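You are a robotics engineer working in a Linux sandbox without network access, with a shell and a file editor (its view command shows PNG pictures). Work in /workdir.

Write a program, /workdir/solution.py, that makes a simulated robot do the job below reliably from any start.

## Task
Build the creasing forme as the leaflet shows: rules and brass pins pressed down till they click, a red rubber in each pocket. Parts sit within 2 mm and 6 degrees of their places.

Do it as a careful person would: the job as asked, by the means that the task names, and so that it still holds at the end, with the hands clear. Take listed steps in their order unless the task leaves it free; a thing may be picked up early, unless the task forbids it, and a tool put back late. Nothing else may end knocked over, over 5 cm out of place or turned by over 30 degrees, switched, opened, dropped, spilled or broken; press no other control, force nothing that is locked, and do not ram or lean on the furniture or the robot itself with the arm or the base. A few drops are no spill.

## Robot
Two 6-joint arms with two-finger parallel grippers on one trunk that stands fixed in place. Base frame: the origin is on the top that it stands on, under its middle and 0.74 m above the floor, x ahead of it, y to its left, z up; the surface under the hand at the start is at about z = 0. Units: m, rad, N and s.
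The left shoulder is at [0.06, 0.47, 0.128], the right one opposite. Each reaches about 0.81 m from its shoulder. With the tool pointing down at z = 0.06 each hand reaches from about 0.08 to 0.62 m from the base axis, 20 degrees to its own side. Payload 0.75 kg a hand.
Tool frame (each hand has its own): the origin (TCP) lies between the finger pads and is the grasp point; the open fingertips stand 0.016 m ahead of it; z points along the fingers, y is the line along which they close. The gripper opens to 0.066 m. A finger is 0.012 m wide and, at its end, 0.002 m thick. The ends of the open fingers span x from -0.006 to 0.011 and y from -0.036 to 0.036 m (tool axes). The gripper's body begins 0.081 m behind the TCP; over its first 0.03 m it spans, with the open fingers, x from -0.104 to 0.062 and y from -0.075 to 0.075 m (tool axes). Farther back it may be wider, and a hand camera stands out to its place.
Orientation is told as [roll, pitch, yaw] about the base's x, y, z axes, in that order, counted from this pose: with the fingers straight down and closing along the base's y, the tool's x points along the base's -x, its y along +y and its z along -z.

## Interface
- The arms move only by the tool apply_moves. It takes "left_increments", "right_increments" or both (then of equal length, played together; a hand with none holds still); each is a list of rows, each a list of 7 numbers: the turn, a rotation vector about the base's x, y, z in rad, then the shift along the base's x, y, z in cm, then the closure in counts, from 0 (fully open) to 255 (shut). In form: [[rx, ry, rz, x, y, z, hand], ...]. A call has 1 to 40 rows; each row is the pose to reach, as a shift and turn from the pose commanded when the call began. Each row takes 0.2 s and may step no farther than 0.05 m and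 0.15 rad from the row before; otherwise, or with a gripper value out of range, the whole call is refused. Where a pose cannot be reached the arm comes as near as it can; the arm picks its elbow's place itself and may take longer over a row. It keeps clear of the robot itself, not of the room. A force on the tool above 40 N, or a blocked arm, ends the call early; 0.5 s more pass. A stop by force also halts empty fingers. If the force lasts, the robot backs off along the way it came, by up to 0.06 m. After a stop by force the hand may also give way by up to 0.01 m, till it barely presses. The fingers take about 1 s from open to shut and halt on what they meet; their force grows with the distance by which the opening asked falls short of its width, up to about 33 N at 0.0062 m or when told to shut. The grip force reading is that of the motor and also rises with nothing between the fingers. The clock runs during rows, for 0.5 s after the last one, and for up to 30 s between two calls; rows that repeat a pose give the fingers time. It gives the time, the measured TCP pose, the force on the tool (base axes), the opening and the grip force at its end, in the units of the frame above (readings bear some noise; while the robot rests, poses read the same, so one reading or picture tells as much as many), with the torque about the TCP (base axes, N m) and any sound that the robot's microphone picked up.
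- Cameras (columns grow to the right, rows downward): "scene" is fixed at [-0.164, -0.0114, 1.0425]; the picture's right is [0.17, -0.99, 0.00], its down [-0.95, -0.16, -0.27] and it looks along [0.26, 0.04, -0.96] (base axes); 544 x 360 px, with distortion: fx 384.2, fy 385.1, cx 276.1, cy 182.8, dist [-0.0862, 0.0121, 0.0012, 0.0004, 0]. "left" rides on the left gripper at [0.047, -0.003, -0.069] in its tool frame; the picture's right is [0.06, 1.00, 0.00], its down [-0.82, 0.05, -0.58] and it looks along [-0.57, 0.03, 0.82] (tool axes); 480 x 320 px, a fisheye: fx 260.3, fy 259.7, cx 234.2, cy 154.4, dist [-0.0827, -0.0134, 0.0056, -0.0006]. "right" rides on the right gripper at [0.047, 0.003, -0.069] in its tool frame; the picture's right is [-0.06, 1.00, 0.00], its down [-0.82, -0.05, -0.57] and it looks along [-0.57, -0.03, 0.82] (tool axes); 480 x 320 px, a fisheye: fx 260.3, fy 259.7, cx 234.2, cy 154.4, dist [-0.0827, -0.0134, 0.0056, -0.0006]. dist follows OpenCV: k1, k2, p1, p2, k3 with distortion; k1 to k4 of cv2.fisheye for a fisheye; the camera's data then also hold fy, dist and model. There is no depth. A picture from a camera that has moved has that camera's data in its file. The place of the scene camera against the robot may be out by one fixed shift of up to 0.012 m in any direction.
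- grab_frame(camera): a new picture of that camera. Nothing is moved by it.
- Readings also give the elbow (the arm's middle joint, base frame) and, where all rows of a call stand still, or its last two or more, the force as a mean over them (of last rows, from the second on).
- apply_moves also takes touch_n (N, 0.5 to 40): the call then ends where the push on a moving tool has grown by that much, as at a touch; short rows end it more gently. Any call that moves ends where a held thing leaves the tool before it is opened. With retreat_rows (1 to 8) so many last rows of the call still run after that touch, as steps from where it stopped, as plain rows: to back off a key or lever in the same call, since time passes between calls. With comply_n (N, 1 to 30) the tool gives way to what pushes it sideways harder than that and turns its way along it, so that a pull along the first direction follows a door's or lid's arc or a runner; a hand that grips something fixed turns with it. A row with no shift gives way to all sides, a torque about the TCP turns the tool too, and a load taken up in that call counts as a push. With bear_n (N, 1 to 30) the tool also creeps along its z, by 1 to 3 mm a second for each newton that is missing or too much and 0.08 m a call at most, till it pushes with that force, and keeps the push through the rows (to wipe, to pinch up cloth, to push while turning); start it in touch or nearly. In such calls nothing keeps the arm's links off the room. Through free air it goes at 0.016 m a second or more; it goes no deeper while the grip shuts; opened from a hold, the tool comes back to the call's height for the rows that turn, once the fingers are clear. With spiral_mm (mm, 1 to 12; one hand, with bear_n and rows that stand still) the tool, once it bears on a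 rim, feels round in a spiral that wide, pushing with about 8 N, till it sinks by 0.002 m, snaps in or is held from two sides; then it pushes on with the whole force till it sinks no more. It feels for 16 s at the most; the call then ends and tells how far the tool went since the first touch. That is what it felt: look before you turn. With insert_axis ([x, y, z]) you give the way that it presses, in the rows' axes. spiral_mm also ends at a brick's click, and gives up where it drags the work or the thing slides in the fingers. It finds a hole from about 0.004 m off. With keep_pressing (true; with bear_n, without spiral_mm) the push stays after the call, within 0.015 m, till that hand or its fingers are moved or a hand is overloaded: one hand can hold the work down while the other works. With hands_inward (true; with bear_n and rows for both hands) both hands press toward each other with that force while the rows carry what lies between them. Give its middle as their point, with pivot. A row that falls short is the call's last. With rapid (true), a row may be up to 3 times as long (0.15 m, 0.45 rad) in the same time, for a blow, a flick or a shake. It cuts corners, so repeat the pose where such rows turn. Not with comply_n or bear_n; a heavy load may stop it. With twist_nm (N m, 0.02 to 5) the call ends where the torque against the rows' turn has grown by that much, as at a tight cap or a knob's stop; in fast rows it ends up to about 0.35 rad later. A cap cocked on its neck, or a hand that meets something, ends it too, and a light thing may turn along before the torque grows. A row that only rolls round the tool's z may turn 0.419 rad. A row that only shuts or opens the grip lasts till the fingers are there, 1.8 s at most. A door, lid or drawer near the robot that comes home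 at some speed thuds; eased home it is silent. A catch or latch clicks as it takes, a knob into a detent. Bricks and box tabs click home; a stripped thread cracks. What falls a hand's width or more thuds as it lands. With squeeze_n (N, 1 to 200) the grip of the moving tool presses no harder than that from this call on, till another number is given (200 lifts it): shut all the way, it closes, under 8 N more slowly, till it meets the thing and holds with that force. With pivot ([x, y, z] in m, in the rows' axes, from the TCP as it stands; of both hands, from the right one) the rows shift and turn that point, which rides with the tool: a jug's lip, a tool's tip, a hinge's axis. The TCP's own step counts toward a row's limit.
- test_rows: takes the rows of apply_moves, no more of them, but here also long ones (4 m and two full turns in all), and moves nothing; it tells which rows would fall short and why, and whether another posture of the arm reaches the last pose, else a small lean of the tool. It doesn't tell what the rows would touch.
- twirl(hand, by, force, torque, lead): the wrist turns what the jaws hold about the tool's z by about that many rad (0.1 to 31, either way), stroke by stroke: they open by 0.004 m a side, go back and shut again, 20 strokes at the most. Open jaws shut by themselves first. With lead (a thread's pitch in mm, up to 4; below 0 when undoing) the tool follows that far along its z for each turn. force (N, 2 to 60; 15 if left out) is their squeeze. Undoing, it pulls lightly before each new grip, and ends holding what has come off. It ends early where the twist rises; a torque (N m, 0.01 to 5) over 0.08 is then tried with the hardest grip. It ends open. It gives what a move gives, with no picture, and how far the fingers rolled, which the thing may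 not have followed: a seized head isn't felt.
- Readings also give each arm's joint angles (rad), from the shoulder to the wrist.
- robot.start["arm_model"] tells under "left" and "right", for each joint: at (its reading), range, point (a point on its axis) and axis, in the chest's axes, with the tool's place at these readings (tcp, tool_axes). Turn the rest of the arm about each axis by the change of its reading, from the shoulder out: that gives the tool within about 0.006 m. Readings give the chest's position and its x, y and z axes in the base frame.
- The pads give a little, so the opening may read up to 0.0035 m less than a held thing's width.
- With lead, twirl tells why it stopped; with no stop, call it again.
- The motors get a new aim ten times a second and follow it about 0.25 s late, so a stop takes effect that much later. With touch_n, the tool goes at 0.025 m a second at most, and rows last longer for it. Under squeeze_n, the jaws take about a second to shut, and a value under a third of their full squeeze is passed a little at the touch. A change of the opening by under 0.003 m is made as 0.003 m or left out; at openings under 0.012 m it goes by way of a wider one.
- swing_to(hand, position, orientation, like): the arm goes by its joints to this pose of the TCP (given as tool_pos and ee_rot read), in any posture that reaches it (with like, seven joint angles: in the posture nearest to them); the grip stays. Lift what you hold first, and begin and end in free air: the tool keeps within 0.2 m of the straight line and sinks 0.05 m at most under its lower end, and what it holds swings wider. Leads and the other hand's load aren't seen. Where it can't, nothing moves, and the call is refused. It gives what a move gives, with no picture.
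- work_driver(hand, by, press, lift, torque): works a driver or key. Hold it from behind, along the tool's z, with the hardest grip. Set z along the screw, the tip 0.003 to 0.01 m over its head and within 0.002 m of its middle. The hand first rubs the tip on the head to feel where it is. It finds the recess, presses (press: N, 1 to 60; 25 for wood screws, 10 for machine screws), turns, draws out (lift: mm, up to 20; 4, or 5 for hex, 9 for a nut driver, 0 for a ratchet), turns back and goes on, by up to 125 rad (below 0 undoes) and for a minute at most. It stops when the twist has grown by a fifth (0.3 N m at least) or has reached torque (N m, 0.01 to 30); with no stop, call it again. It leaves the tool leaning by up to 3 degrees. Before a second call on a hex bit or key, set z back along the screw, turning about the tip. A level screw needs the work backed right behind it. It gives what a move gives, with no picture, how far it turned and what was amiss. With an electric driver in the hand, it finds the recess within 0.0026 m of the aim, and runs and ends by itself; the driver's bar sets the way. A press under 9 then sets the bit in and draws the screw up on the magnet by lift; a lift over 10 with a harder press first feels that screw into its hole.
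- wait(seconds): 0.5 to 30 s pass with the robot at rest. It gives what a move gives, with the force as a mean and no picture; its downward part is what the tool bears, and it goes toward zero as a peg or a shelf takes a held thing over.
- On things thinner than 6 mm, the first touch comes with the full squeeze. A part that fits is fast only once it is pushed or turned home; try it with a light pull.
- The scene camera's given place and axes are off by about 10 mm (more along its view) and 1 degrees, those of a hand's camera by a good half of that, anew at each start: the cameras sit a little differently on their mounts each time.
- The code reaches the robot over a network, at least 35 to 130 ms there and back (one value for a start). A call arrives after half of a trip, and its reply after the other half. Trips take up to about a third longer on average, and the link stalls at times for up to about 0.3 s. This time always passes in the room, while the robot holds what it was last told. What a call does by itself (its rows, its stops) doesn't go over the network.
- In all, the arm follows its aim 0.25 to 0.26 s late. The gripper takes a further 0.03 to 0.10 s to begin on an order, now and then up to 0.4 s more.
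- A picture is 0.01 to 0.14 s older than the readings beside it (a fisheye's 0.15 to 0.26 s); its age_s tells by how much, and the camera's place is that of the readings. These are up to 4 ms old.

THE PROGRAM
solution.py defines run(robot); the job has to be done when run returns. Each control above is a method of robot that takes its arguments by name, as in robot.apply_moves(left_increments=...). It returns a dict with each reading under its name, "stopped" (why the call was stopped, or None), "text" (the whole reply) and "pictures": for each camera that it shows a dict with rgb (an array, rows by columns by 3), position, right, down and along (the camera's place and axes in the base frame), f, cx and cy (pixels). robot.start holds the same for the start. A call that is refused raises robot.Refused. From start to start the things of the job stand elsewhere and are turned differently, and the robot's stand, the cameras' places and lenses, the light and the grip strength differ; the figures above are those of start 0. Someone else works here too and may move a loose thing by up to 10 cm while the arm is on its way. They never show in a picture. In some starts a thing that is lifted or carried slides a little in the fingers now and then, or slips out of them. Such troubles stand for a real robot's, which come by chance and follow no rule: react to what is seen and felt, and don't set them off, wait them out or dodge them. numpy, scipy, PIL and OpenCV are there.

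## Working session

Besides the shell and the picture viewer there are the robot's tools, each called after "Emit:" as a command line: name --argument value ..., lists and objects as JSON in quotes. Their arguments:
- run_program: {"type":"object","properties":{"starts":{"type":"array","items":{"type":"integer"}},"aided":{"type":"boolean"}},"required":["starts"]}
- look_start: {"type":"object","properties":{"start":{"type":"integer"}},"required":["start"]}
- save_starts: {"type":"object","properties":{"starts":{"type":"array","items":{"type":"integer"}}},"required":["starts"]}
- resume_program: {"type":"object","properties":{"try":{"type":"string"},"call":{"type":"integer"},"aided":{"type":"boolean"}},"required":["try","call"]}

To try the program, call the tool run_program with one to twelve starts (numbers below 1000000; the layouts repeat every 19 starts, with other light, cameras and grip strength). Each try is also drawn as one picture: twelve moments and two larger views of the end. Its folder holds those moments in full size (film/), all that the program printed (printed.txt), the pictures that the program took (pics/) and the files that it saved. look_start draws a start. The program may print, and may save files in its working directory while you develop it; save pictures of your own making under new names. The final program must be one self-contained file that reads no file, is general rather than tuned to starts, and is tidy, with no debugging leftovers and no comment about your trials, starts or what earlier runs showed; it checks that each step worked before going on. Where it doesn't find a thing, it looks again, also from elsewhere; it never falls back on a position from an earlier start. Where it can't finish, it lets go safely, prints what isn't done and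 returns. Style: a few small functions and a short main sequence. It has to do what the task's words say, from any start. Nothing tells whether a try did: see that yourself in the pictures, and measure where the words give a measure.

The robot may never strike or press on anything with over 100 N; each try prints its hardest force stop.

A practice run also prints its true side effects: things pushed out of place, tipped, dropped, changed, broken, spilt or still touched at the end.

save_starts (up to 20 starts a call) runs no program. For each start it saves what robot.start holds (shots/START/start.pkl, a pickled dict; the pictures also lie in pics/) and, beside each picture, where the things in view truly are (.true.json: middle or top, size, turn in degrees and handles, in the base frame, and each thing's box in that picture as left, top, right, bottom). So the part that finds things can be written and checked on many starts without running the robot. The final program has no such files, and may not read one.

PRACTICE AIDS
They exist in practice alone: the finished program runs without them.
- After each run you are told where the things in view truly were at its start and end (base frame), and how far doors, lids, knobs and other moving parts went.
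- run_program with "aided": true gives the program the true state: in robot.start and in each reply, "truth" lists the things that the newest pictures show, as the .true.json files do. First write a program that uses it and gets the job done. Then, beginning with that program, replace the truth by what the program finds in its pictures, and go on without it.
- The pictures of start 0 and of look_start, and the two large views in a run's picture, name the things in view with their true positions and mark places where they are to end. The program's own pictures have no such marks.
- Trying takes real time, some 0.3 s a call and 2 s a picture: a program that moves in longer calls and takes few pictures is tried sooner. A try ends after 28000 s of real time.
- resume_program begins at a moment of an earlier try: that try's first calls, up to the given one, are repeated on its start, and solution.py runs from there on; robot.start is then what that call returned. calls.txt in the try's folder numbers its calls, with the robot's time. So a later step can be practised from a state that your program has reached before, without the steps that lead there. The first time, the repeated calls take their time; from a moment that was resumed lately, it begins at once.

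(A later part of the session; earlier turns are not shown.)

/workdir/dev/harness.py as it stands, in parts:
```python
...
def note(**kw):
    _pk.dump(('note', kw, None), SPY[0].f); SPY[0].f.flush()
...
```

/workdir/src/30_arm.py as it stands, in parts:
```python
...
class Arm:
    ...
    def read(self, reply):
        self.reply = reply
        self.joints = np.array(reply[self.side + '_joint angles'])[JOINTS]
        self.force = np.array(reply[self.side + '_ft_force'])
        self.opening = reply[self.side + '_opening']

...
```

```bash
cd /workdir && ls && ls dev runs && cat src/10_base.py
```

```text
dev
pics
runs
shots
solution.py
src
start0
v
dev:
X0.pkl
an2.py
an3.py
an4.py
ba1.py
ba2.py
cam.py
coarse.pkl
coarse.py
e3.py
e4.py
f_T.pkl
harness.py
kin.py
lib.py
mk.sh
sheet.py
t1.py
track.py
xlib.py
xlib2.py

runs:
002_start7
003_start0
004_start0
005_start0
007_start0
"""Builds the creasing forme: long, medium and short rules, then rubbers, then brass pins."""
from collections import namedtuple

import cv2
import numpy as np
from scipy import ndimage
from scipy.optimize import least_squares
from scipy.spatial.transform import Rotation

MM, DEG = 0.001, np.pi / 180


class Trouble(Exception):
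    """A step did not work out."""


# ---------------------------------------------------------------- poses (4 x 4 matrices)

def pose(turn=(0, 0, 0), shift=(0, 0, 0)):
    T = np.eye(4)
    T[:3, :3] = Rotation.from_rotvec(turn).as_matrix()
    T[:3, 3] = shift
    return T


def at(x=0.0, y=0.0, z=0.0, yaw=0.0):
    return pose((0, 0, yaw), (x, y, z))


def from_axes(axes, origin):
    u, _, v = np.linalg.svd(np.array(axes, float).T)
    T = at(*origin)
    T[:3, :3] = u @ v
    return T


def inv(T):
    return np.linalg.inv(T)


def apply(T, points):
    return np.asarray(points) @ T[:3, :3].T + T[:3, 3]


def gap(start, end):
    """The turn and the shift, in the outer frame, that lead from one pose to another."""
    turn = Rotation.from_matrix(end[:3, :3] @ start[:3, :3].T).as_rotvec()
    return np.r_[turn, end[:3, 3] - start[:3, 3]]


def moved(T, step):
    out = pose(step[:3]) @ T
    out[:3, 3] = T[:3, 3] + step[3:]
    return out


def yaw_of(T):
    return np.arctan2(T[1, 0], T[0, 0])


def unit(v):
    return v / (np.linalg.norm(v, axis=-1, keepdims=True) + 1e-12)


DOWN = pose((0, np.pi, 0))


# ---------------------------------------------------------------- pictures

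class Picture:
    def __init__(self, data):
        self.rgb = data['rgb']
        self.pose = from_axes([data['right'], data['down'], data['along']], data['position'])
        self.focal = np.array([data['f'], data.get('fy', data['f'])])
        self.centre = np.array([data['cx'], data['cy']])
        self.dist = np.array(data.get('dist', np.zeros(5)), float)
        self.fisheye = data.get('model') == 'fisheye'
        linear = cv2.GaussianBlur((self.rgb.astype(np.float32) / 255) ** 2.2, (0, 0), 0.6)
        self.light = linear[..., 0]
        self.warmth = linear[..., 0] - linear[..., 2]
        self.free = np.ones(self.rgb.shape[:2], np.uint8)

    def pixels(self, points):
        """Where points, given in the camera's frame, appear."""
        k = self.dist
        if self.fisheye:
            r = np.hypot(points[..., 0], points[..., 1]) + 1e-12
            t = np.minimum(np.arctan2(r, points[..., 2]), 1.5)
            flat = points[..., :2] * (t * np.polyval([*k[3::-1], 1], t * t) / r)[..., None]
        else:
            x, y = np.moveaxis(points[..., :2] / np.maximum(points[..., 2:], 1e-3), -1, 0)
            r2 = np.minimum(x * x + y * y, 2)
            gain = np.polyval([k[4], k[1], k[0], 1], r2)
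            flat = np.stack([x * gain + 2 * k[2] * x * y + k[3] * (r2 + 2 * x * x),
                             y * gain + 2 * k[3] * x * y + k[2] * (r2 + 2 * y * y)], -1)
        return flat * self.focal + self.centre

    def sample(self, image, pixels, outside=0.0):
        return ndimage.map_coordinates(image, [pixels[..., 1], pixels[..., 0]], order=1, cval=outside)

    def hide(self, pixels, margin=4):
        outline = [np.int32(np.clip(pixels, -2000, 2000))]
        cv2.fillPoly(self.free, outline, 0)
        cv2.polylines(self.free, outline, True, 0, 2 * margin)


# ---------------------------------------------------------------- fitting edge models
# An edge model is an array of samples: a point, the edge's direction, and the way to its brighter side.

def edge(a, b, brighter, step=3 * MM, trim=1 * MM):
    a, b = np.array(a, float), np.array(b, float)
    length = np.linalg.norm(b - a)
    count = max(1, int((length - 2 * trim) / step))
    along = trim + (np.arange(count) + 0.5) / count * (length - 2 * trim)
    return np.array([[a + unit(b - a) * s, unit(b - a), brighter] for s in along])


def rectangle(T, length, width, sign=1, step=3 * MM):
    """The rim of a dark patch in the plane z = 0 of T, or with sign -1 of a bright one."""
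    corners = apply(T, np.array([[1, -1, 0], [1, 1, 0], [-1, 1, 0], [-1, -1, 0]]) * [length / 2, width / 2, 0])
    return np.vstack([edge(a, b, sign * np.cross(unit(b - a), T[:3, 2]), step)
                      for a, b in zip(corners, np.roll(corners, -1, 0))])


def circle(T, radius, sign=1):
    angles = np.arange(20) * np.pi / 10
    out = np.c_[np.cos(angles), np.sin(angles), 0 * angles] @ T[:3, :3].T
    return np.stack([T[:3, 3] + radius * out, np.cross(T[:3, 2], out), sign * out], 1)


def find_edges(pic, image, T, model, reach, contrast=0.012):
    """Searches across each sample for a step up in the image; gives its place, normal, and what was in view and found."""
    points = apply(T, model[:, 0])
    here = pic.pixels(points)
    along, bright = (pic.pixels(points + 1e-4 * model[:, k] @ T[:3, :3].T) - here for k in (1, 2))
    along = unit(along)
    normal = np.c_[-along[:, 1], along[:, 0]]
    normal *= np.sign((normal * bright).sum(1))[:, None]
    offsets = np.arange(-reach - 1, reach + 1.1, 0.5)
    line = here[:, None] + normal[:, None] * offsets[:, None]
    profile = sum(pic.sample(image, line + k * along[:, None], np.nan) for k in (-1, 0, 1)) / 3
    slope, offsets = np.nan_to_num(profile[:, 2:] - profile[:, :-2]), offsets[1:-1]
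    peak = (slope[:, 1:-1] >= slope[:, :-2]) & (slope[:, 1:-1] >= slope[:, 2:])
    best = 1 + np.argmax(peak * slope[:, 1:-1] * np.exp(-0.5 * (offsets[1:-1] / reach) ** 2), 1)
    a, b, c = (slope[np.arange(len(best)), best + k] for k in (-1, 0, 1))
    found = here + normal * (offsets[best] + np.clip(0.25 * (a - c) / (a - 2 * b + c - 1e-9), -0.25, 0.25))[:, None]
    in_view = pic.sample(pic.free, here) > 0
    return found, normal, in_view, in_view & (b >= a) & (b >= c) & (b > contrast) & (pic.sample(pic.free, found) > 0)


Fit = namedtuple('Fit', 'pose hits share')


def fit_pose(pic, image, guess, model, spread, reaches=(8, 5, 3, 2)):
    """Pose of a model in the camera's frame; spread is the guess's doubt (rad, m) about a point in mid view."""
    T, pivot, total = guess, np.array([0, 0, 0.1]), np.zeros(6)
    prior = np.diag(1 / np.repeat(spread, 3) ** 2)
    for reach in reaches:
        found, normal, in_view, good = find_edges(pic, image, T, model, reach)
        for _ in range(4):
            points = apply(T, model[:, 0])
            here = pic.pixels(points)
            miss = ((here - found) * normal).sum(1)
            slope = np.stack([((pic.pixels(points + 1e-6 * e) - here) * normal).sum(1) / 1e-6 for e in np.eye(3)], 1)
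            J = np.c_[np.cross(points - pivot, slope), slope]
            weight = good / (1 + (miss / (0.35 * reach)) ** 2) ** 2 / reach
            step = -np.linalg.solve(J.T @ (J * weight[:, None]) + prior, J.T @ (weight * miss) + prior @ total)
            T, total = pose(step[:3], pivot + step[3:]) @ at(*-pivot) @ T, total + step
    hits = good & (abs(miss) < 1)
    return Fit(T, hits, hits.sum() / max(in_view.sum(), 40))
```

```bash
cd /workdir && cat src/20_things.py src/30_arm.py
```

```text
# ---------------------------------------------------------------- the things, as the leaflet and the racks have them

Kind = namedtuple('Kind', 'name size proud')
LONG = Kind('long rule', np.array([84, 3, 23]) * MM, 11 * MM)
MEDIUM = Kind('medium rule', np.array([54, 3, 23]) * MM, 11 * MM)
SHORT = Kind('short rule', np.array([34, 3, 23]) * MM, 11 * MM)
RUBBER = Kind('rubber', np.array([28, 16, 18]) * MM, 12 * MM)
PIN = Kind('brass pin', np.array([10, 10, 23]) * MM, 11 * MM)
RULES = (LONG, MEDIUM, SHORT)
BOARD_TOP, RACK_PROUD = 20 * MM, 13 * MM


class Seat:
    """A slot, pocket or hole: its middle on the board's top, with x along its length."""

    def __init__(self, kind, x, y, yaw=0, full=False):
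        self.kind, self.pose, self.full = kind, at(x * MM, y * MM, 0, yaw * DEG), full


class Board:
    """The forme or a rack. Each arm keeps its own idea of where the board's top lies."""

    def __init__(self, name, size, seats, proud=None):
        self.name, self.size, self.seats, self.proud, self.pose = name, np.array(size) * MM, seats, proud, {}

    def top_of(self, seat):
        return seat.pose @ at(z=self.proud or seat.kind.proud)

    def model(self, without=None):
        parts = [rectangle(at(), *self.size, sign=-1, step=4 * MM)]
        for seat in self.seats:
            length, width, _ = seat.kind.size
            play = 0.9 * MM if seat.kind is RUBBER else 0.4 * MM
            if seat is without or seat.full and seat.kind not in RULES:
                continue
            if seat.full:
                parts.append(rectangle(self.top_of(seat), length, width))
            elif seat.kind is PIN:
                parts.append(circle(seat.pose, width / 2))
            else:
                parts.append(rectangle(seat.pose, length + play, width + play))
        return np.vstack(parts)


def make_boards():
    forme = Board('forme', (270, 216),
                  [Seat(LONG, x, 0, 90) for x in (60, 0, -40, -100)]
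                  + [Seat(MEDIUM, x, y) for x, y in ((-70, 85), (-70, 47), (30, -85), (30, -47))]
                  + [Seat(SHORT, x, y) for x in (-20, 80) for y in (47, -47)]
                  + [Seat(RUBBER, x, 0, 90) for x in (-70, -20, 30, 80)]
                  + [Seat(PIN, x, y) for x, y in ((119, 18), (100, -88), (-85, -88))])
    rows = (-54, -18, 18, 54)
    long_rack = Board('rack of long rules', (150, 150),
                      [Seat(LONG, x, 25, 90, True) for x in rows] + [Seat(PIN, x, -51, 0, True) for x in (-45, 0, 45)],
                      RACK_PROUD)
    short_rack = Board('rack of short rules', (150, 150),
                       [Seat(kind, x, y, 0, True) for kind, x in ((MEDIUM, -30), (SHORT, 44)) for y in rows], RACK_PROUD)
    return forme, [long_rack, short_rack]


# Outer, end and inner edge of a finger (tool frame, y from its pad), each with the way off the finger.
FINGER = np.array([[[6.3, 2.2, 15], [11.45, 14.45, -12], [0, 1000, 0]],
                   [[5, -0.2, 16], [-4, -0.1, 16.35], [0, -1000, 0]],
                   [[-5.6, 0.3, 12], [-22.9, 5.15, -35], [0, -1000, 0]]]) * MM


def finger_model(opening):
    return np.vstack([edge((a + [0, opening / 2, 0]) * mirror, (b + [0, opening / 2, 0]) * mirror, off * mirror, 1 * MM, 0)
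                      for mirror in np.array([[1, 1, 1], [1, -1, 1]]) for a, b, off in FINGER])


def finger_outline(opening, side):
    corners = np.array([[16, 90, -26], [16, 25, -25], [6.3, 0, 17], [-5, 0, 17], [-40, 9, -70], [-40, 90, -70]]) * MM
    corners = (corners + [0, opening / 2, 0]) * [1, side, 1]
    return np.vstack([np.linspace(a, b, 8) for a, b in zip(corners, np.roll(corners, -1, 0))])


def box_points(size):
    """Points on the edges of a part, in its own frame: the origin is the middle of its top."""
    return np.array([[x, y, z] for x in np.linspace(-0.5, 0.5, 5) for y in (-0.5, 0.5) for z in (0, -1)]) * size


# ---------------------------------------------------------------- an arm

JOINTS = [0, 1, 3, 4, 5, 6]
PLAY = np.array([1.8, 0, 4.5, 1.5, 2.5, 3]) * 0.001
FULL_OPENING = 66 * MM
STRETCHED = 0.55


class Arm:
    """Moves one arm and sees with its camera. Poses are true ones: the readings, corrected by what the camera saw."""

    def __init__(self, robot, side):
        model, chest = robot.start['arm_model'][side], np.array(robot.start['chest position'])
        self.robot, self.side, self.grip, self.held = robot, side, 0, None
        self.home, self.range = np.array(model['at'])[JOINTS], np.array(model['range'])[JOINTS]
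        self.axes, self.points = unit(np.array(model['axis'])[JOINTS]), np.array(model['point'])[JOINTS] + chest
        self.home_tool = from_axes(model['tool_axes'], model['tcp'] + chest)
        self.shoulder = self.points[1]
        self.offsets = np.zeros(6)
        self.read(robot.start)
        self.aim = self.joints.copy()
        self.camera = inv(self.forward(self.joints)) @ Picture(robot.start['pictures'][side]).pose

    def read(self, reply):
        self.reply = reply
        self.joints = np.array(reply[self.side + '_joint angles'])[JOINTS]
        self.force = np.array(reply[self.side + '_ft_force'])
        self.opening = reply[self.side + '_opening']

    def forward(self, joints, jacobian=False):
        T, axes, points = np.eye(4), [], []
        turns = Rotation.from_rotvec(self.axes * (joints - self.home)[:, None]).as_matrix()
        for axis, point, turn in zip(self.axes, self.points, turns):
            axes.append(T[:3, :3] @ axis)
            points.append(apply(T, point))
            T[:3, 3] += T[:3, :3] @ (point - turn @ point)
            T[:3, :3] = T[:3, :3] @ turn
        T = T @ self.home_tool
        return (T, np.hstack([axes, np.cross(axes, T[:3, 3] - points)]).T) if jacobian else T

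    def solve(self, target, seed):
        """The joint readings, near the seed, that truly put the tool at the target; None if there are none."""
        joints = seed + self.offsets
        for _ in range(40):
            T, J = self.forward(joints, True)
            error = gap(T, target)
            if abs(error).max() < 1e-5:
                joints = joints - self.offsets
                return joints if (abs(joints - self.range.mean(1)) < np.diff(self.range)[:, 0] / 2 - 0.04).all() else None
            step = np.linalg.solve(J.T @ J + 1e-6 * np.eye(6), J.T @ error)
            joints = joints + step / max(1, abs(step).max() / 0.4)
        return None

    @property
    def tool(self):
        return self.forward(self.joints + self.offsets)

    def seed(self, target):
        """Joint angles from which to solve for a pose: elbow up, wrist not flipped."""
        bearing = np.arctan2(*(target[:2, 3] - self.shoulder[:2])[::-1])
        facing = np.arctan2(*(self.points[4, :2] - self.shoulder[:2])[::-1])
        roll = (yaw_of(target @ DOWN) - bearing + np.pi) % (2 * np.pi) - np.pi
        return np.array([self.home[0] + self.axes[0, 2] * (bearing - facing), 0.3, 1.6, 0, 1.2, np.sign(self.axes[5, 2]) * roll])

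    def reaches(self, target):
        joints = self.solve(target, self.seed(target))
        return joints is not None and joints[2] > STRETCHED

    def travel(self, target):
        """Goes to a pose above the work by turning the joints, on a path that stays above it."""
        goal = self.solve(target, self.seed(target))
        if goal is None:
            raise Trouble('a pose is out of reach')
        for count in range(1, 200):
            path = np.linspace(self.aim, goal, count + 1)
            poses = [self.forward(q) for q in path]
            steps = np.array([gap(a, b) for a, b in zip(poses, poses[1:])])
            if np.linalg.norm(steps[:, :3], axis=1).max() < 0.14 and np.linalg.norm(steps[:, 3:], axis=1).max() < 40 * MM:
                break
        self.play(list(path[1:]) + [goal] * 2)

    def play(self, path, **options):
        """Sends joint aims, one a row."""
        for first in range(0, len(path), 40):
            start = self.forward(self.aim)
            rows = [[*(gap(start, self.forward(q)) * [1, 1, 1, 100, 100, 100]).tolist(), self.grip]
                    for q in path[first:first + 40]]
            self.aim = path[first + len(rows) - 1]
            self.read(self.robot.apply_moves(**{self.side + '_increments': rows}, **options))

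    def line(self, target, step=35 * MM):
        start = self.forward(self.aim + self.offsets)
        way = gap(start, target)
        count = int(np.ceil(max(np.linalg.norm(way[:3]) / 0.13, np.linalg.norm(way[3:]) / step, 1)))
        path = [self.aim]
        for k in range(1, count + 1):
            path.append(self.solve(moved(start, way * k / count), path[-1]))
            if path[-1] is None:
                raise Trouble('a pose is out of reach')
        return path[1:]

    def go(self, target, rest=2, step=35 * MM, **options):
        path = self.line(target, step)
        self.play(path + path[-1:] * rest, **options)

    def set_opening(self, width, rest=1, **options):
        self.grip = int(round(255 * (1 - width / FULL_OPENING)))
        self.play([self.aim] * rest, **options)

    def look(self, masked=True):
        pic = Picture(self.robot.grab_frame(camera=self.side)['pictures'][self.side])
        rows, columns = np.indices(pic.free.shape)
        pic.free[np.hypot(columns - pic.centre[0], rows - pic.centre[1]) > 0.88 * pic.focal[0]] = 0
        if masked:
            for side in (1, -1):
                pic.hide(pic.pixels(apply(inv(self.camera), finger_outline(self.opening, side))))
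        pic.pose = self.tool @ self.camera
        return pic
```

```bash
cd /workdir && cat src/40_find.py dev/harness.py dev/lib.py dev/e4.py dev/mk.sh
```

```text
# ---------------------------------------------------------------- finding things

CELL = 3 * MM
GRID = np.stack(np.meshgrid(np.arange(-0.15, 0.75, CELL), np.arange(-0.6, 0.6, CELL), 0), -1)[:, :, 0]
WIDE = (16, 12, 8, 5, 3, 2)


def colours(pic):
    r, g, b = np.moveaxis(cv2.GaussianBlur(pic.rgb, (0, 0), 0.7).astype(np.float32) + 4, -1, 0)
    wood = (r > 1.06 * g) & (r < 1.6 * g) & (r > 1.25 * b) & (r > 70) & (b > 0.3 * r)
    green = (g > 1.06 * r) & (g > 1.04 * b)
    red = (r > 1.7 * g) & (r > 1.7 * b) & (r > 50)
    return [(mask & (pic.free > 0)).astype(np.float32) for mask in (wood, green, red)]


def spot_boards(pic, size, count, avoid=()):
    """Rough poses, best first, of wooden rectangles of this size on the green top."""
    pixels = pic.pixels(apply(inv(pic.pose) @ at(z=BOARD_TOP), GRID))
    wood, green = (pic.sample(mask, pixels) for mask in colours(pic)[:2])
    half = int(np.hypot(*size) / 2 / CELL) + 8
    u, v = np.meshgrid(*[np.arange(-half, half + 1) * CELL] * 2)
    yaws, scores = np.arange(0, 90 if size[0] == size[1] else 180, 3) * DEG, []
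    for a in yaws:
        out = np.maximum(abs(u * np.cos(a) + v * np.sin(a)) - size[0] / 2, abs(v * np.cos(a) - u * np.sin(a)) - size[1] / 2)
        body, rim, ring = (m / m.sum() for m in (out < 0, (out < 0) & (out > -15 * MM), (out > 3 * MM) & (out < 20 * MM)))
        scores.append(cv2.filter2D(wood, -1, (body + rim) / 2 - ring, borderType=cv2.BORDER_CONSTANT)
                      - cv2.filter2D(green, -1, (body + rim) / 2, borderType=cv2.BORDER_CONSTANT))
    scores, found = np.array(scores), []
    for T, radius in avoid:
        scores[:, np.linalg.norm(GRID[..., :2] - T[:2, 3], axis=-1) < radius] = -1
    while len(found) < count and scores.max() > 0.25:
        a, i, j = np.unravel_index(scores.argmax(), scores.shape)
        found.append(at(*GRID[i, j, :2], BOARD_TOP, yaws[a]))
        scores[:, np.linalg.norm(GRID - GRID[i, j], axis=-1) < 0.12] = -1
    return found


def best_fit(pic, image, guesses, model, spread):
    return max((fit_pose(pic, image, guess, model, spread, WIDE) for guess in guesses), key=lambda fit: fit.hits.sum())


def nearby(T, step):
    return [at(x * step, y * step) @ T for x in (0, -1, 1) for y in (0, -1, 1)]


def heading(arm, point):
    """The yaw at which the hand's camera looks away from the shoulder."""
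    return np.arctan2(*(point[:2] - arm.shoulder[:2])[::-1])


def viewpoint(arm, point, distance, turn=0.0):
    """A reachable tool pose from which the camera sees the point, above the fingers in its picture."""
    bearing = heading(arm, point)
    for lean in np.arange(-15, 41, 5) * DEG:
        T = at(*point, bearing) @ pose((0, -lean, 0)) @ at(yaw=turn) @ DOWN @ at(47 * MM - 0.35 * distance, 0, 69 * MM - 0.94 * distance)
        if arm.reaches(T):
            return T
    raise Trouble('no view of a thing is within reach')


def survey(arm, board, rough):
    """Looks at a board from above and finds its pose, whichever way round it lies."""
    arm.travel(viewpoint(arm, rough[:3, 3], 0.27))
    pic = arm.look()
    spots = [T for T in spot_boards(pic, board.size, 3) if np.linalg.norm(gap(T, rough)[3:]) < 0.15]
    turns = np.arange(0, 360, 90 if board.size[0] == board.size[1] else 180) * DEG
    guesses = [inv(pic.pose) @ T @ at(yaw=turn) for spot in spots[:1] + [rough] for T in nearby(spot, 12 * MM)[:5] for turn in turns]
    fit = best_fit(pic, pic.warmth, guesses, board.model(), (4 * DEG, 30 * MM))
    note(what='survey', pic=pic.pose, fit=fit, board=board.name)
    say('survey', board.name, fit.hits.sum(), fit.share, show(gap(at(), pic.pose @ fit.pose)))
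    if fit.share < 0.55:
        raise Trouble(f'the {board.name} is not where it seemed to be')
    board.pose[arm] = pic.pose @ fit.pose
    return fit.pose


def sight(arm, board, pic=None, wide=False, without=None):
    """Brings the arm's idea of a board's pose up to date from one picture."""
    pic = pic or arm.look()
    model, guess = board.model(without), board.pose[arm]
    fit = fit_pose(pic, pic.warmth, inv(pic.pose) @ guess, model, (1 * DEG, 4 * MM))
    if fit.share < 0.7 or wide:
        guesses = [inv(pic.pose) @ T for T in nearby(guess, 10 * MM)]
        fit = max(fit, best_fit(pic, pic.warmth, guesses, model, (2 * DEG, 20 * MM)), key=lambda f: f.hits.sum())
    note(what='sight', pic=pic.pose, fit=fit, board=board.name, model=model, camera=arm.camera)
    say('  sight', board.name, fit.hits.sum(), '%.2f' % fit.share, show(gap(arm.tool, guess @ inv(fit.pose) @ inv(arm.camera))))
    if fit.share < 0.45:
        raise Trouble(f'the {board.name} was not seen')
    board.pose[arm] = pic.pose @ fit.pose
    return fit.pose


def calibrate(arm, forme, rough):
    """Finds the camera's place on the gripper from the fingers, and the joints' offsets from views of the forme."""
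    arm.grip = 100
    seen = survey(arm, forme, rough)
    views = [(arm.joints, seen)]
    for turn, distance, shift in ((0, 0.17, 0.03), (-50, 0.2, 0.06), (50, 0.2, 0.06), (0, 0.2, 0.12)):
        middle = forme.pose[arm][:3, 3]
        arm.go(viewpoint(arm, middle + shift * unit(arm.shoulder - middle) * [1, 1, 0], distance, turn * DEG))
        if len(views) == 1:
            pic = arm.look(masked=False)
            fit = best_fit(pic, pic.light, nearby(inv(arm.camera), 6 * MM), finger_model(arm.opening), (0.6 * DEG, 8 * MM))
            note(what='fingers', fit=fit, camera=arm.camera)
            say('fingers', fit.hits.sum(), fit.share, show(gap(arm.camera, inv(fit.pose))))
            if fit.share < 0.4:
                raise Trouble('the fingers were not seen')
            arm.camera = inv(fit.pose)
            forme.pose[arm] = arm.forward(views[0][0]) @ arm.camera @ seen
        views.append((arm.joints, sight(arm, forme, wide=True)))

    def misses(v):
        level = at(v[6], v[7], BOARD_TOP, v[8])
        errors = [gap(arm.forward(q + v[:6]), level @ inv(T) @ inv(arm.camera)) for q, T in views]
        return np.r_[(errors / np.repeat([0.2 * DEG, 1 * MM], 3)).ravel(), v[:6] / (3 * DEG), (v[6:8] - rough[:2, 3]) / 0.02]

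    start = forme.pose[arm]
    best = least_squares(misses, np.r_[np.zeros(6), start[:2, 3], yaw_of(start)], loss='soft_l1').x
    say('offsets', np.degrees(best[:6]), best[6:8] * 1000, np.degrees(best[8])); say(misses(best)[:-8].reshape(-1, 6))
    arm.offsets, forme.pose[arm] = best[:6], at(best[6], best[7], BOARD_TOP, best[8])


import pickle as _pk, time as _tm
_OUT = open('out.txt', 'w')
def say(*a):
    with np.printoptions(precision=2, suppress=True, linewidth=220): print(*a, file=_OUT, flush=True)
def show(v): return np.r_[np.degrees(v[:3]), np.array(v[3:]) * 1000]
class Spy:
    def __init__(s, robot):
        s._r = robot; s.start = robot.start; s.Refused = robot.Refused; s.f = open('calls.pkl', 'wb'); s.n = 0
        _pk.dump(('start', {}, robot.start), s.f)
    def __getattr__(s, name):
        def call(**kw):
            r = getattr(s._r, name)(**kw); s.n += 1; _pk.dump((name, kw, r), s.f); s.f.flush(); return r
        return call
def note(**kw):
    _pk.dump(('note', kw, None), SPY[0].f); SPY[0].f.flush()
SPY = []
def spy(robot):
    SPY.append(Spy(robot)); return SPY[0]
import glob, pickle, sys
for f in sorted(glob.glob('/workdir/src/*.py')): exec(compile(open(f).read(), f, 'exec'))
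from sheet import sheet
np.set_printoptions(precision=2, suppress=True, linewidth=200)
def show(v): return np.r_[np.degrees(v[:3]), np.array(v[3:]) * 1000]
def load(run):
    out = []; f = open(glob.glob(f'/workdir/runs/{run}*/calls.pkl')[0], 'rb')
    while True:
        try: out.append(pickle.load(f))
        except Exception: return out
def draw(pic, T, model, ok=None, scale=2, im=None, mask=False):
    if im is None:
        im = pic.rgb[:, :, ::-1].copy()
        if mask: im[pic.free == 0] = im[pic.free == 0] // 2 + np.uint8([60, 0, 0])
        im = cv2.resize(im, None, fx=scale, fy=scale, interpolation=cv2.INTER_CUBIC)
    P = model[:, 0] if model.ndim == 3 else model
    for k, u in enumerate(pic.pixels(apply(T, P))):
        u = (u + .5) * scale - .5
        if abs(u).max() < 3000: cv2.circle(im, (int(u[0] * 16), int(u[1] * 16)), 14, (0, 255, 0) if ok is None or ok[k] else (0, 0, 255), -1, cv2.LINE_AA, 4)
    return im
def run(robot):
    robot = spy(robot)
    arms = [Arm(robot, s) for s in ('left', 'right')]
    forme, racks = make_boards()
    for a in arms:
        p = a.shoulder + [0.27, -np.sign(a.shoulder[1]) * 0.1, 0.13]
        a.travel(at(*p, heading(a, p)) @ DOWN)
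    pic = Picture(robot.grab_frame(camera='scene')['pictures']['scene'])
    rough = spot_boards(pic, forme.size, 1)[0]
    spots = spot_boards(pic, racks[0].size, 2, [(rough, 0.17)])
    spots.sort(key=lambda T: -T[1, 3])
    for a, rack, spot in zip(arms, racks, spots):
        calibrate(a, forme, rough)
        survey(a, rack, spot)
        for d, turn in ((.2, -60), (.2, 0), (.2, 60), (.16, 100), (.16, 30), (.16, -30)):
            a.travel(viewpoint(a, rack.pose[a][:3, 3], d, turn * DEG)); sight(a, rack)
    a, rack = arms[0], racks[0]
    seat = rack.seats[0]
    a.set_opening(20 * MM)
    for h in (50, 25, 12, 0, 0):
        top = rack.pose[a] @ rack.top_of(seat)
        T = top @ at(z=(16 - 8 + h) * MM) @ DOWN
        if h == 50: a.travel(T)
        else:
            d = a.solve(T, a.joints) - a.joints; a.play([a.aim + d * k for k in (.5, 1, 1, 1)])
        sight(a, rack)
        say(h, show(gap(inv(top) @ T, inv(rack.pose[a] @ rack.top_of(seat)) @ a.tool)), a.force)
    a.set_opening(0, 3); say(a.reply['text']); sight(a, rack)
    for k in range(5):
        a.go(at(z=12 * MM) @ a.forward(a.aim + a.offsets), step=6 * MM); say(a.force, a.opening); a.look()
    say(a.reply['text'])
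    seat = forme.seats[2]
    a.travel(forme.pose[a] @ seat.pose @ at(z=90 * MM) @ DOWN)
    a.go(forme.pose[a] @ seat.pose @ at(z=60 * MM) @ DOWN); sight(a, forme)
    b = arms[1]
    b.travel(at(*(forme.pose[b] @ seat.pose)[:3, 3], np.pi / 2) @ at(-.13, 0, .06) @ pose((0, -25 * DEG, 0)) @ DOWN); b.look()
    b.travel(viewpoint(b, racks[1].pose[b][:3, 3], .25))
    say('calls', robot.n)
#!/bin/bash
cd /workdir; cat src/*.py dev/harness.py "$@" > solution.py; python3 -c "import ast;ast.parse(open('solution.py').read())"
```

```bash
cd /workdir && python3 - <<'E'
s=open('dev/harness.py').read()
s=s.replace("""def note(**kw):
""","""def note(**kw):
    kw = {k: (dict(v._asdict()) if hasattr(v, '_asdict') else v) for k, v in kw.items()}
""")
open('dev/harness.py','w').write(s)
E
dev/mk.sh dev/e4.py
```

```text
(no output)
```

Emit:
run_program --starts '[0]' --aided true

```text
start 0: the program ran to its end; ended at 107 s after 82 calls; force stops 0; side effects: forme long is still touched; picture: runs/008_start0/film.png
truly, at the start (base frame, m): ejection rubber middle [0.04, -0.094, 0.009], turned -118.0 degrees; ejection rubber middle [0.039, -0.155, 0.009], turned -115.0 degrees; ejection rubber middle [-0.01, -0.278, 0.009], turned -51.0 degrees; ejection rubber middle [-0.005, -0.334, 0.009], turned -84.0 degrees; long creasing rule middle [0.297, 0.363, 0.022], turned -99.0 degrees; long creasing rule middle [0.292, 0.327, 0.022], turned -99.0 degrees; long creasing rule middle [0.286, 0.291, 0.022], turned -99.0 degrees; long creasing rule middle [0.281, 0.256, 0.022], turned -99.0 degrees; medium creasing rule middle [0.209, -0.238, 0.022], turned -108.0 degrees; medium creasing rule middle [0.243, -0.25, 0.022], turned -108.0 degrees;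 medium creasing rule middle [0.277, -0.261, 0.022], turned -108.0 degrees; medium creasing rule middle [0.312, -0.272, 0.022], turned -108.0 degrees; short creasing rule middle [0.186, -0.309, 0.022], turned -108.0 degrees; short creasing rule middle [0.22, -0.32, 0.022], turned -108.0 degrees; short creasing rule middle [0.254, -0.331, 0.022], turned -108.0 degrees; short creasing rule middle [0.289, -0.342, 0.022], turned -108.0 degrees
truly, at the end (base frame, m): ejection rubber middle [0.04, -0.094, 0.009], turned -118.0 degrees; ejection rubber middle [0.039, -0.155, 0.009], turned -115.0 degrees; ejection rubber middle [-0.01, -0.278, 0.009], turned -51.0 degrees; ejection rubber middle [-0.005, -0.334, 0.009], turned -84.0 degrees; long creasing rule middle [0.174, 0.049, 0.061], turned -90.0 degrees; long creasing rule middle [0.288, 0.329, 0.022], turned -98.0 degrees; long creasing rule middle [0.283, 0.294, 0.022], turned -98.0 degrees; long creasing rule middle [0.279, 0.258, 0.022], turned -98.0 degrees; medium creasing rule middle [0.209, -0.238, 0.022], turned -108.0 degrees; medium creasing rule middle [0.243, -0.25, 0.022], turned -108.0 degrees; medium creasing rule middle [0.277, -0.261, 0.022], turned -108.0 degrees; medium creasing rule middle [0.312, -0.272, 0.022], turned -108.0 degrees; short creasing rule middle [0.186, -0.309, 0.022], turned -108.0 degrees; short creasing rule middle [0.22, -0.32, 0.022], turned -108.0 degrees; short creasing rule middle [0.254, -0.331, 0.022], turned -108.0 degrees; short creasing rule middle [0.289, -0.342, 0.022], turned -108.0 degrees
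```

```bash
cd /workdir && cat runs/008_start0/out.txt; ls runs/008_start0 runs/008_start0/pics | head -80
```

```text
survey forme 440 0.995475113122172 [ -2.88   4.54 -86.71 159.5   14.39  14.57]
fingers 166 0.9325842696629213 [-0.64 -0.07  0.09  3.7   1.38 -3.94]
  sight forme 518 1.00 [-0.13  0.67 -1.07 -8.16  0.73  1.11]
  sight forme 487 1.00 [ 0.26  0.19  0.07  1.37 -1.02 -0.38]
  sight forme 510 1.00 [-0.02 -0.49 -0.24 -4.02  1.93 -0.5 ]
  sight forme 593 1.00 [-0.21  0.41 -0.22  0.04 -1.22  2.61]
offsets [ 1.91 -0.14 -0.3  -3.78 -1.48 -2.34] [176.55   8.73] -90.44398284602735
[[-0.57 -0.16 -0.11  0.13  0.15 -0.66]
 [-0.1   0.25  0.01  0.04  0.29  0.25]
 [ 1.58  0.52  0.26  1.76 -0.32 -0.31]
 [-0.09 -1.5  -0.41 -2.07 -0.22 -0.03]
 [-0.29  0.13  0.15 -0.17  0.13  0.79]]
survey rack of long rules 192 0.6295081967213115 [ -0.29  -0.25 -99.1  272.47 309.74  20.64]
  sight rack of long rules 172 0.78 [-0.1   0.44 -0.11  1.99  1.17  0.13]
  sight rack of long rules 221 0.72 [ 0.3   0.15  0.2  -0.34 -1.46 -0.96]
  sight rack of long rules 232 0.77 [ 0.33 -0.25 -0.01 -1.45 -1.99  0.07]
  sight rack of long rules 219 0.90 [-0.04  0.06 -0.05  0.39 -1.09  0.01]
  sight rack of long rules 196 0.81 [-0.09  0.16  0.02  0.49  1.3   0.19]
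  sight rack of long rules 218 0.79 [ 0.73  0.31 -0.07  1.17  0.17  0.33]
survey forme 379 0.994750656167979 [ -3.32   1.59 -90.05 167.78   4.91  22.16]
fingers 174 0.9775280898876404 [ 0.78  0.07 -0.13  2.71 -0.61  3.86]
  sight forme 521 1.00 [-0.26 -0.07  0.69 -3.83 -1.28 -0.51]
  sight forme 447 1.00 [-0.29 -0.22  0.07 -1.33  0.68 -0.7 ]
  sight forme 543 1.00 [ 0.32  0.3  -0.09  2.97 -0.01  1.77]
  sight forme 658 1.00 [-0.13 -0.11  0.42 -1.67 -0.36  1.12]
offsets [ 2.17  0.15 -0.73 -2.21 -0.99 -0.07] [169.47  13.29] -88.40448054621447
[[ 1.24  0.22 -0.    0.43 -0.5  -0.13]
 [ 0.08  0.15  0.18  0.09 -0.08 -0.12]
 [-0.77 -0.81 -0.11 -1.6   0.78 -0.48]
 [ 0.12  0.48 -0.02  1.15  0.27  0.35]
 [-0.34 -0.19  0.1  -0.45 -0.35  0.29]]
survey rack of short rules 188 0.8430493273542601 [  -0.88    1.84 -106.36  253.68 -280.87   23.48]
  sight rack of short rules 218 0.90 [-0.11  0.67  0.2   0.72  2.73  1.57]
  sight rack of short rules 228 0.83 [-0.35 -0.06 -0.36  0.19 -1.77 -0.44]
  sight rack of short rules 243 0.90 [ 0.43  0.97  0.23  4.08 -1.98  0.58]
  sight rack of short rules 186 0.71 [ 0.14 -0.04  0.54  1.01  0.58 -0.45]
  sight rack of short rules 167 0.74 [ 0.1   0.41 -0.56 -1.54 -0.33  0.99]
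  sight rack of short rules 232 0.82 [ 0.16 -0.22 -0.01 -2.69  0.97 -0.28]
  sight rack of long rules 175 0.71 [-1.27  0.05 -0.47 -0.6   0.66 -3.19]
50 [-1.62  0.36 -0.42 -2.42  0.19 -1.63] [11.5 -5.1 -0.8]
  sight rack of long rules 183 0.77 [-0.19 -0.2   0.    0.25  0.13  0.02]
25 [-0.49 -1.67 -0.26  1.75  1.1   7.77] [0.1 1.6 5.7]
  sight rack of long rules 146 0.78 [-0.04 -0.12  0.    0.48 -0.51  0.66]
12 [ 0.03 -0.28  0.25 -1.09  0.03  0.18] [0.5 1.9 5.9]
  sight rack of long rules 102 0.65 [ 0.56  0.08  0.29 -1.48 -0.09  0.  ]
0 [ 0.44  0.29  0.41 -0.85 -0.55  0.44] [ 0.9 -0.8  6.6]
  sight rack of long rules 100 0.64 [ 0.22  0.   -0.04  0.28  0.33  0.06]
0 [ 0.23  0.26 -0.1  -0.42 -0.28  0.04] [-0.5 -1.5  6.4]
clock: 89.8
left_tool_pos: [0.2978, 0.3621, 0.0403]
left_ee_rot: [-0.044, 0.044, -0.044]
left_ft_force: [-0.1, 0.1, 6.4]
left_mean force: [-1.23, -0.39, 6.41]
left_torque: [0.09, 0.21, 0.01]
left_opening: 0.0016
left_grasp_force: 33.3
left_joint angles: [0.384, -0.079, 0.0, 2.344, 0.072, 0.904, 0.297]
left_elbow: [0.0932, 0.457, 0.432]
right_tool_pos: [0.2714, -0.2719, 0.0995]
right_ee_rot: [-0.11, 0.279, 0.19]
right_ft_force: [3.6, 3.0, -2.0]
right_mean force: [3.3, 3.6, -1.96]
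right_torque: [0.03, 0.04, -0.01]
right_opening: 0.0402
right_grasp_force: 0.1
right_joint angles: [0.723, 0.065, 0.0, 1.965, 0.045, 1.408, 0.503]
right_elbow: [0.1191, -0.4182, 0.4241]
left joints allow a turn about the tool's z of: [3.316, -2.618]
chest position: [-0.0, -0.0002, 0.128]
chest axes: [[1.0, 0.0, 0.0001], [0.0, 1.0, 0.0001], [-0.0001, -0.0001, 1.0]]
  sight rack of long rules 79 0.60 [ 0.54  0.12  0.2  -0.07 -0.16  0.51]
[-0.5 -1.7 -9.5] 0.0016
[ 1.2 -0.7 -9.4] 0.0016
[ 2.  -1.  -9.4] 0.0016
[ 2.3 -0.9 -9.8] 0.0016
[ 1.7  0.1 -9.2] 0.0016
clock: 97.0
left_tool_pos: [0.2944, 0.3622, 0.0899]
left_ee_rot: [-0.04, 0.072, -0.05]
left_ft_force: [1.7, 0.1, -9.2]
left_mean force: [2.01, -0.18, -9.03]
left_torque: [-0.15, -0.22, 0.04]
left_opening: 0.0016
left_grasp_force: 33.5
left_joint angles: [0.382, -0.178, 0.0, 2.251, 0.068, 1.122, 0.3]
left_elbow: [0.065, 0.4679, 0.4339]
right_tool_pos: [0.2716, -0.272, 0.0999]
right_ee_rot: [-0.11, 0.277, 0.189]
right_ft_force: [3.0, 2.3, -2.0]
right_mean force: [2.59, 2.6, -1.62]
right_torque: [0.04, 0.07, 0.0]
right_opening: 0.0402
right_grasp_force: 0.0
right_joint angles: [0.721, 0.063, 0.0, 1.965, 0.045, 1.408, 0.503]
right_elbow: [0.1191, -0.4182, 0.4241]
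left joints allow a turn about the tool's z of: [3.316, -2.618]
chest position: [-0.0, -0.0002, 0.128]
chest axes: [[1.0, 0.0, 0.0], [0.0, 1.0, 0.0], [0.0, 0.0, 1.0]]
  sight forme 445 0.96 [-0.   -0.21 -0.2  -2.8  -1.28 -0.09]
calls 82
runs/008_start0:
calls.pkl
calls.txt
film
film.png
out.txt
pics
printed.txt
solution.py

runs/008_start0/pics:
000_left.json
000_left.png
000_right.json
000_right.png
000_scene.json
000_scene.png
003_scene.json
003_scene.png
005_left.json
005_left.png
008_left.json
008_left.png
009_left.json
009_left.png
011_left.json
011_left.png
014_left.json
014_left.png
016_left.json
016_left.png
019_left.json
019_left.png
021_left.json
021_left.png
024_left.json
024_left.png
026_left.json
026_left.png
028_left.json
028_left.png
031_left.json
031_left.png
033_left.json
033_left.png
036_right.json
036_right.png
038_right.json
038_right.png
039_right.json
039_right.png
042_right.json
042_right.png
044_right.json
044_right.png
047_right.json
047_right.png
049_right.json
049_right.png
052_right.json
052_right.png
054_right.json
054_right.png
057_right.json
057_right.png
059_right.json
059_right.png
062_right.json
062_right.png
064_right.json
064_right.png
068_left.json
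068_left.png
070_left.json
070_left.png
072_left.json
072_left.png
074_left.json
074_left.png
077_left.json
```

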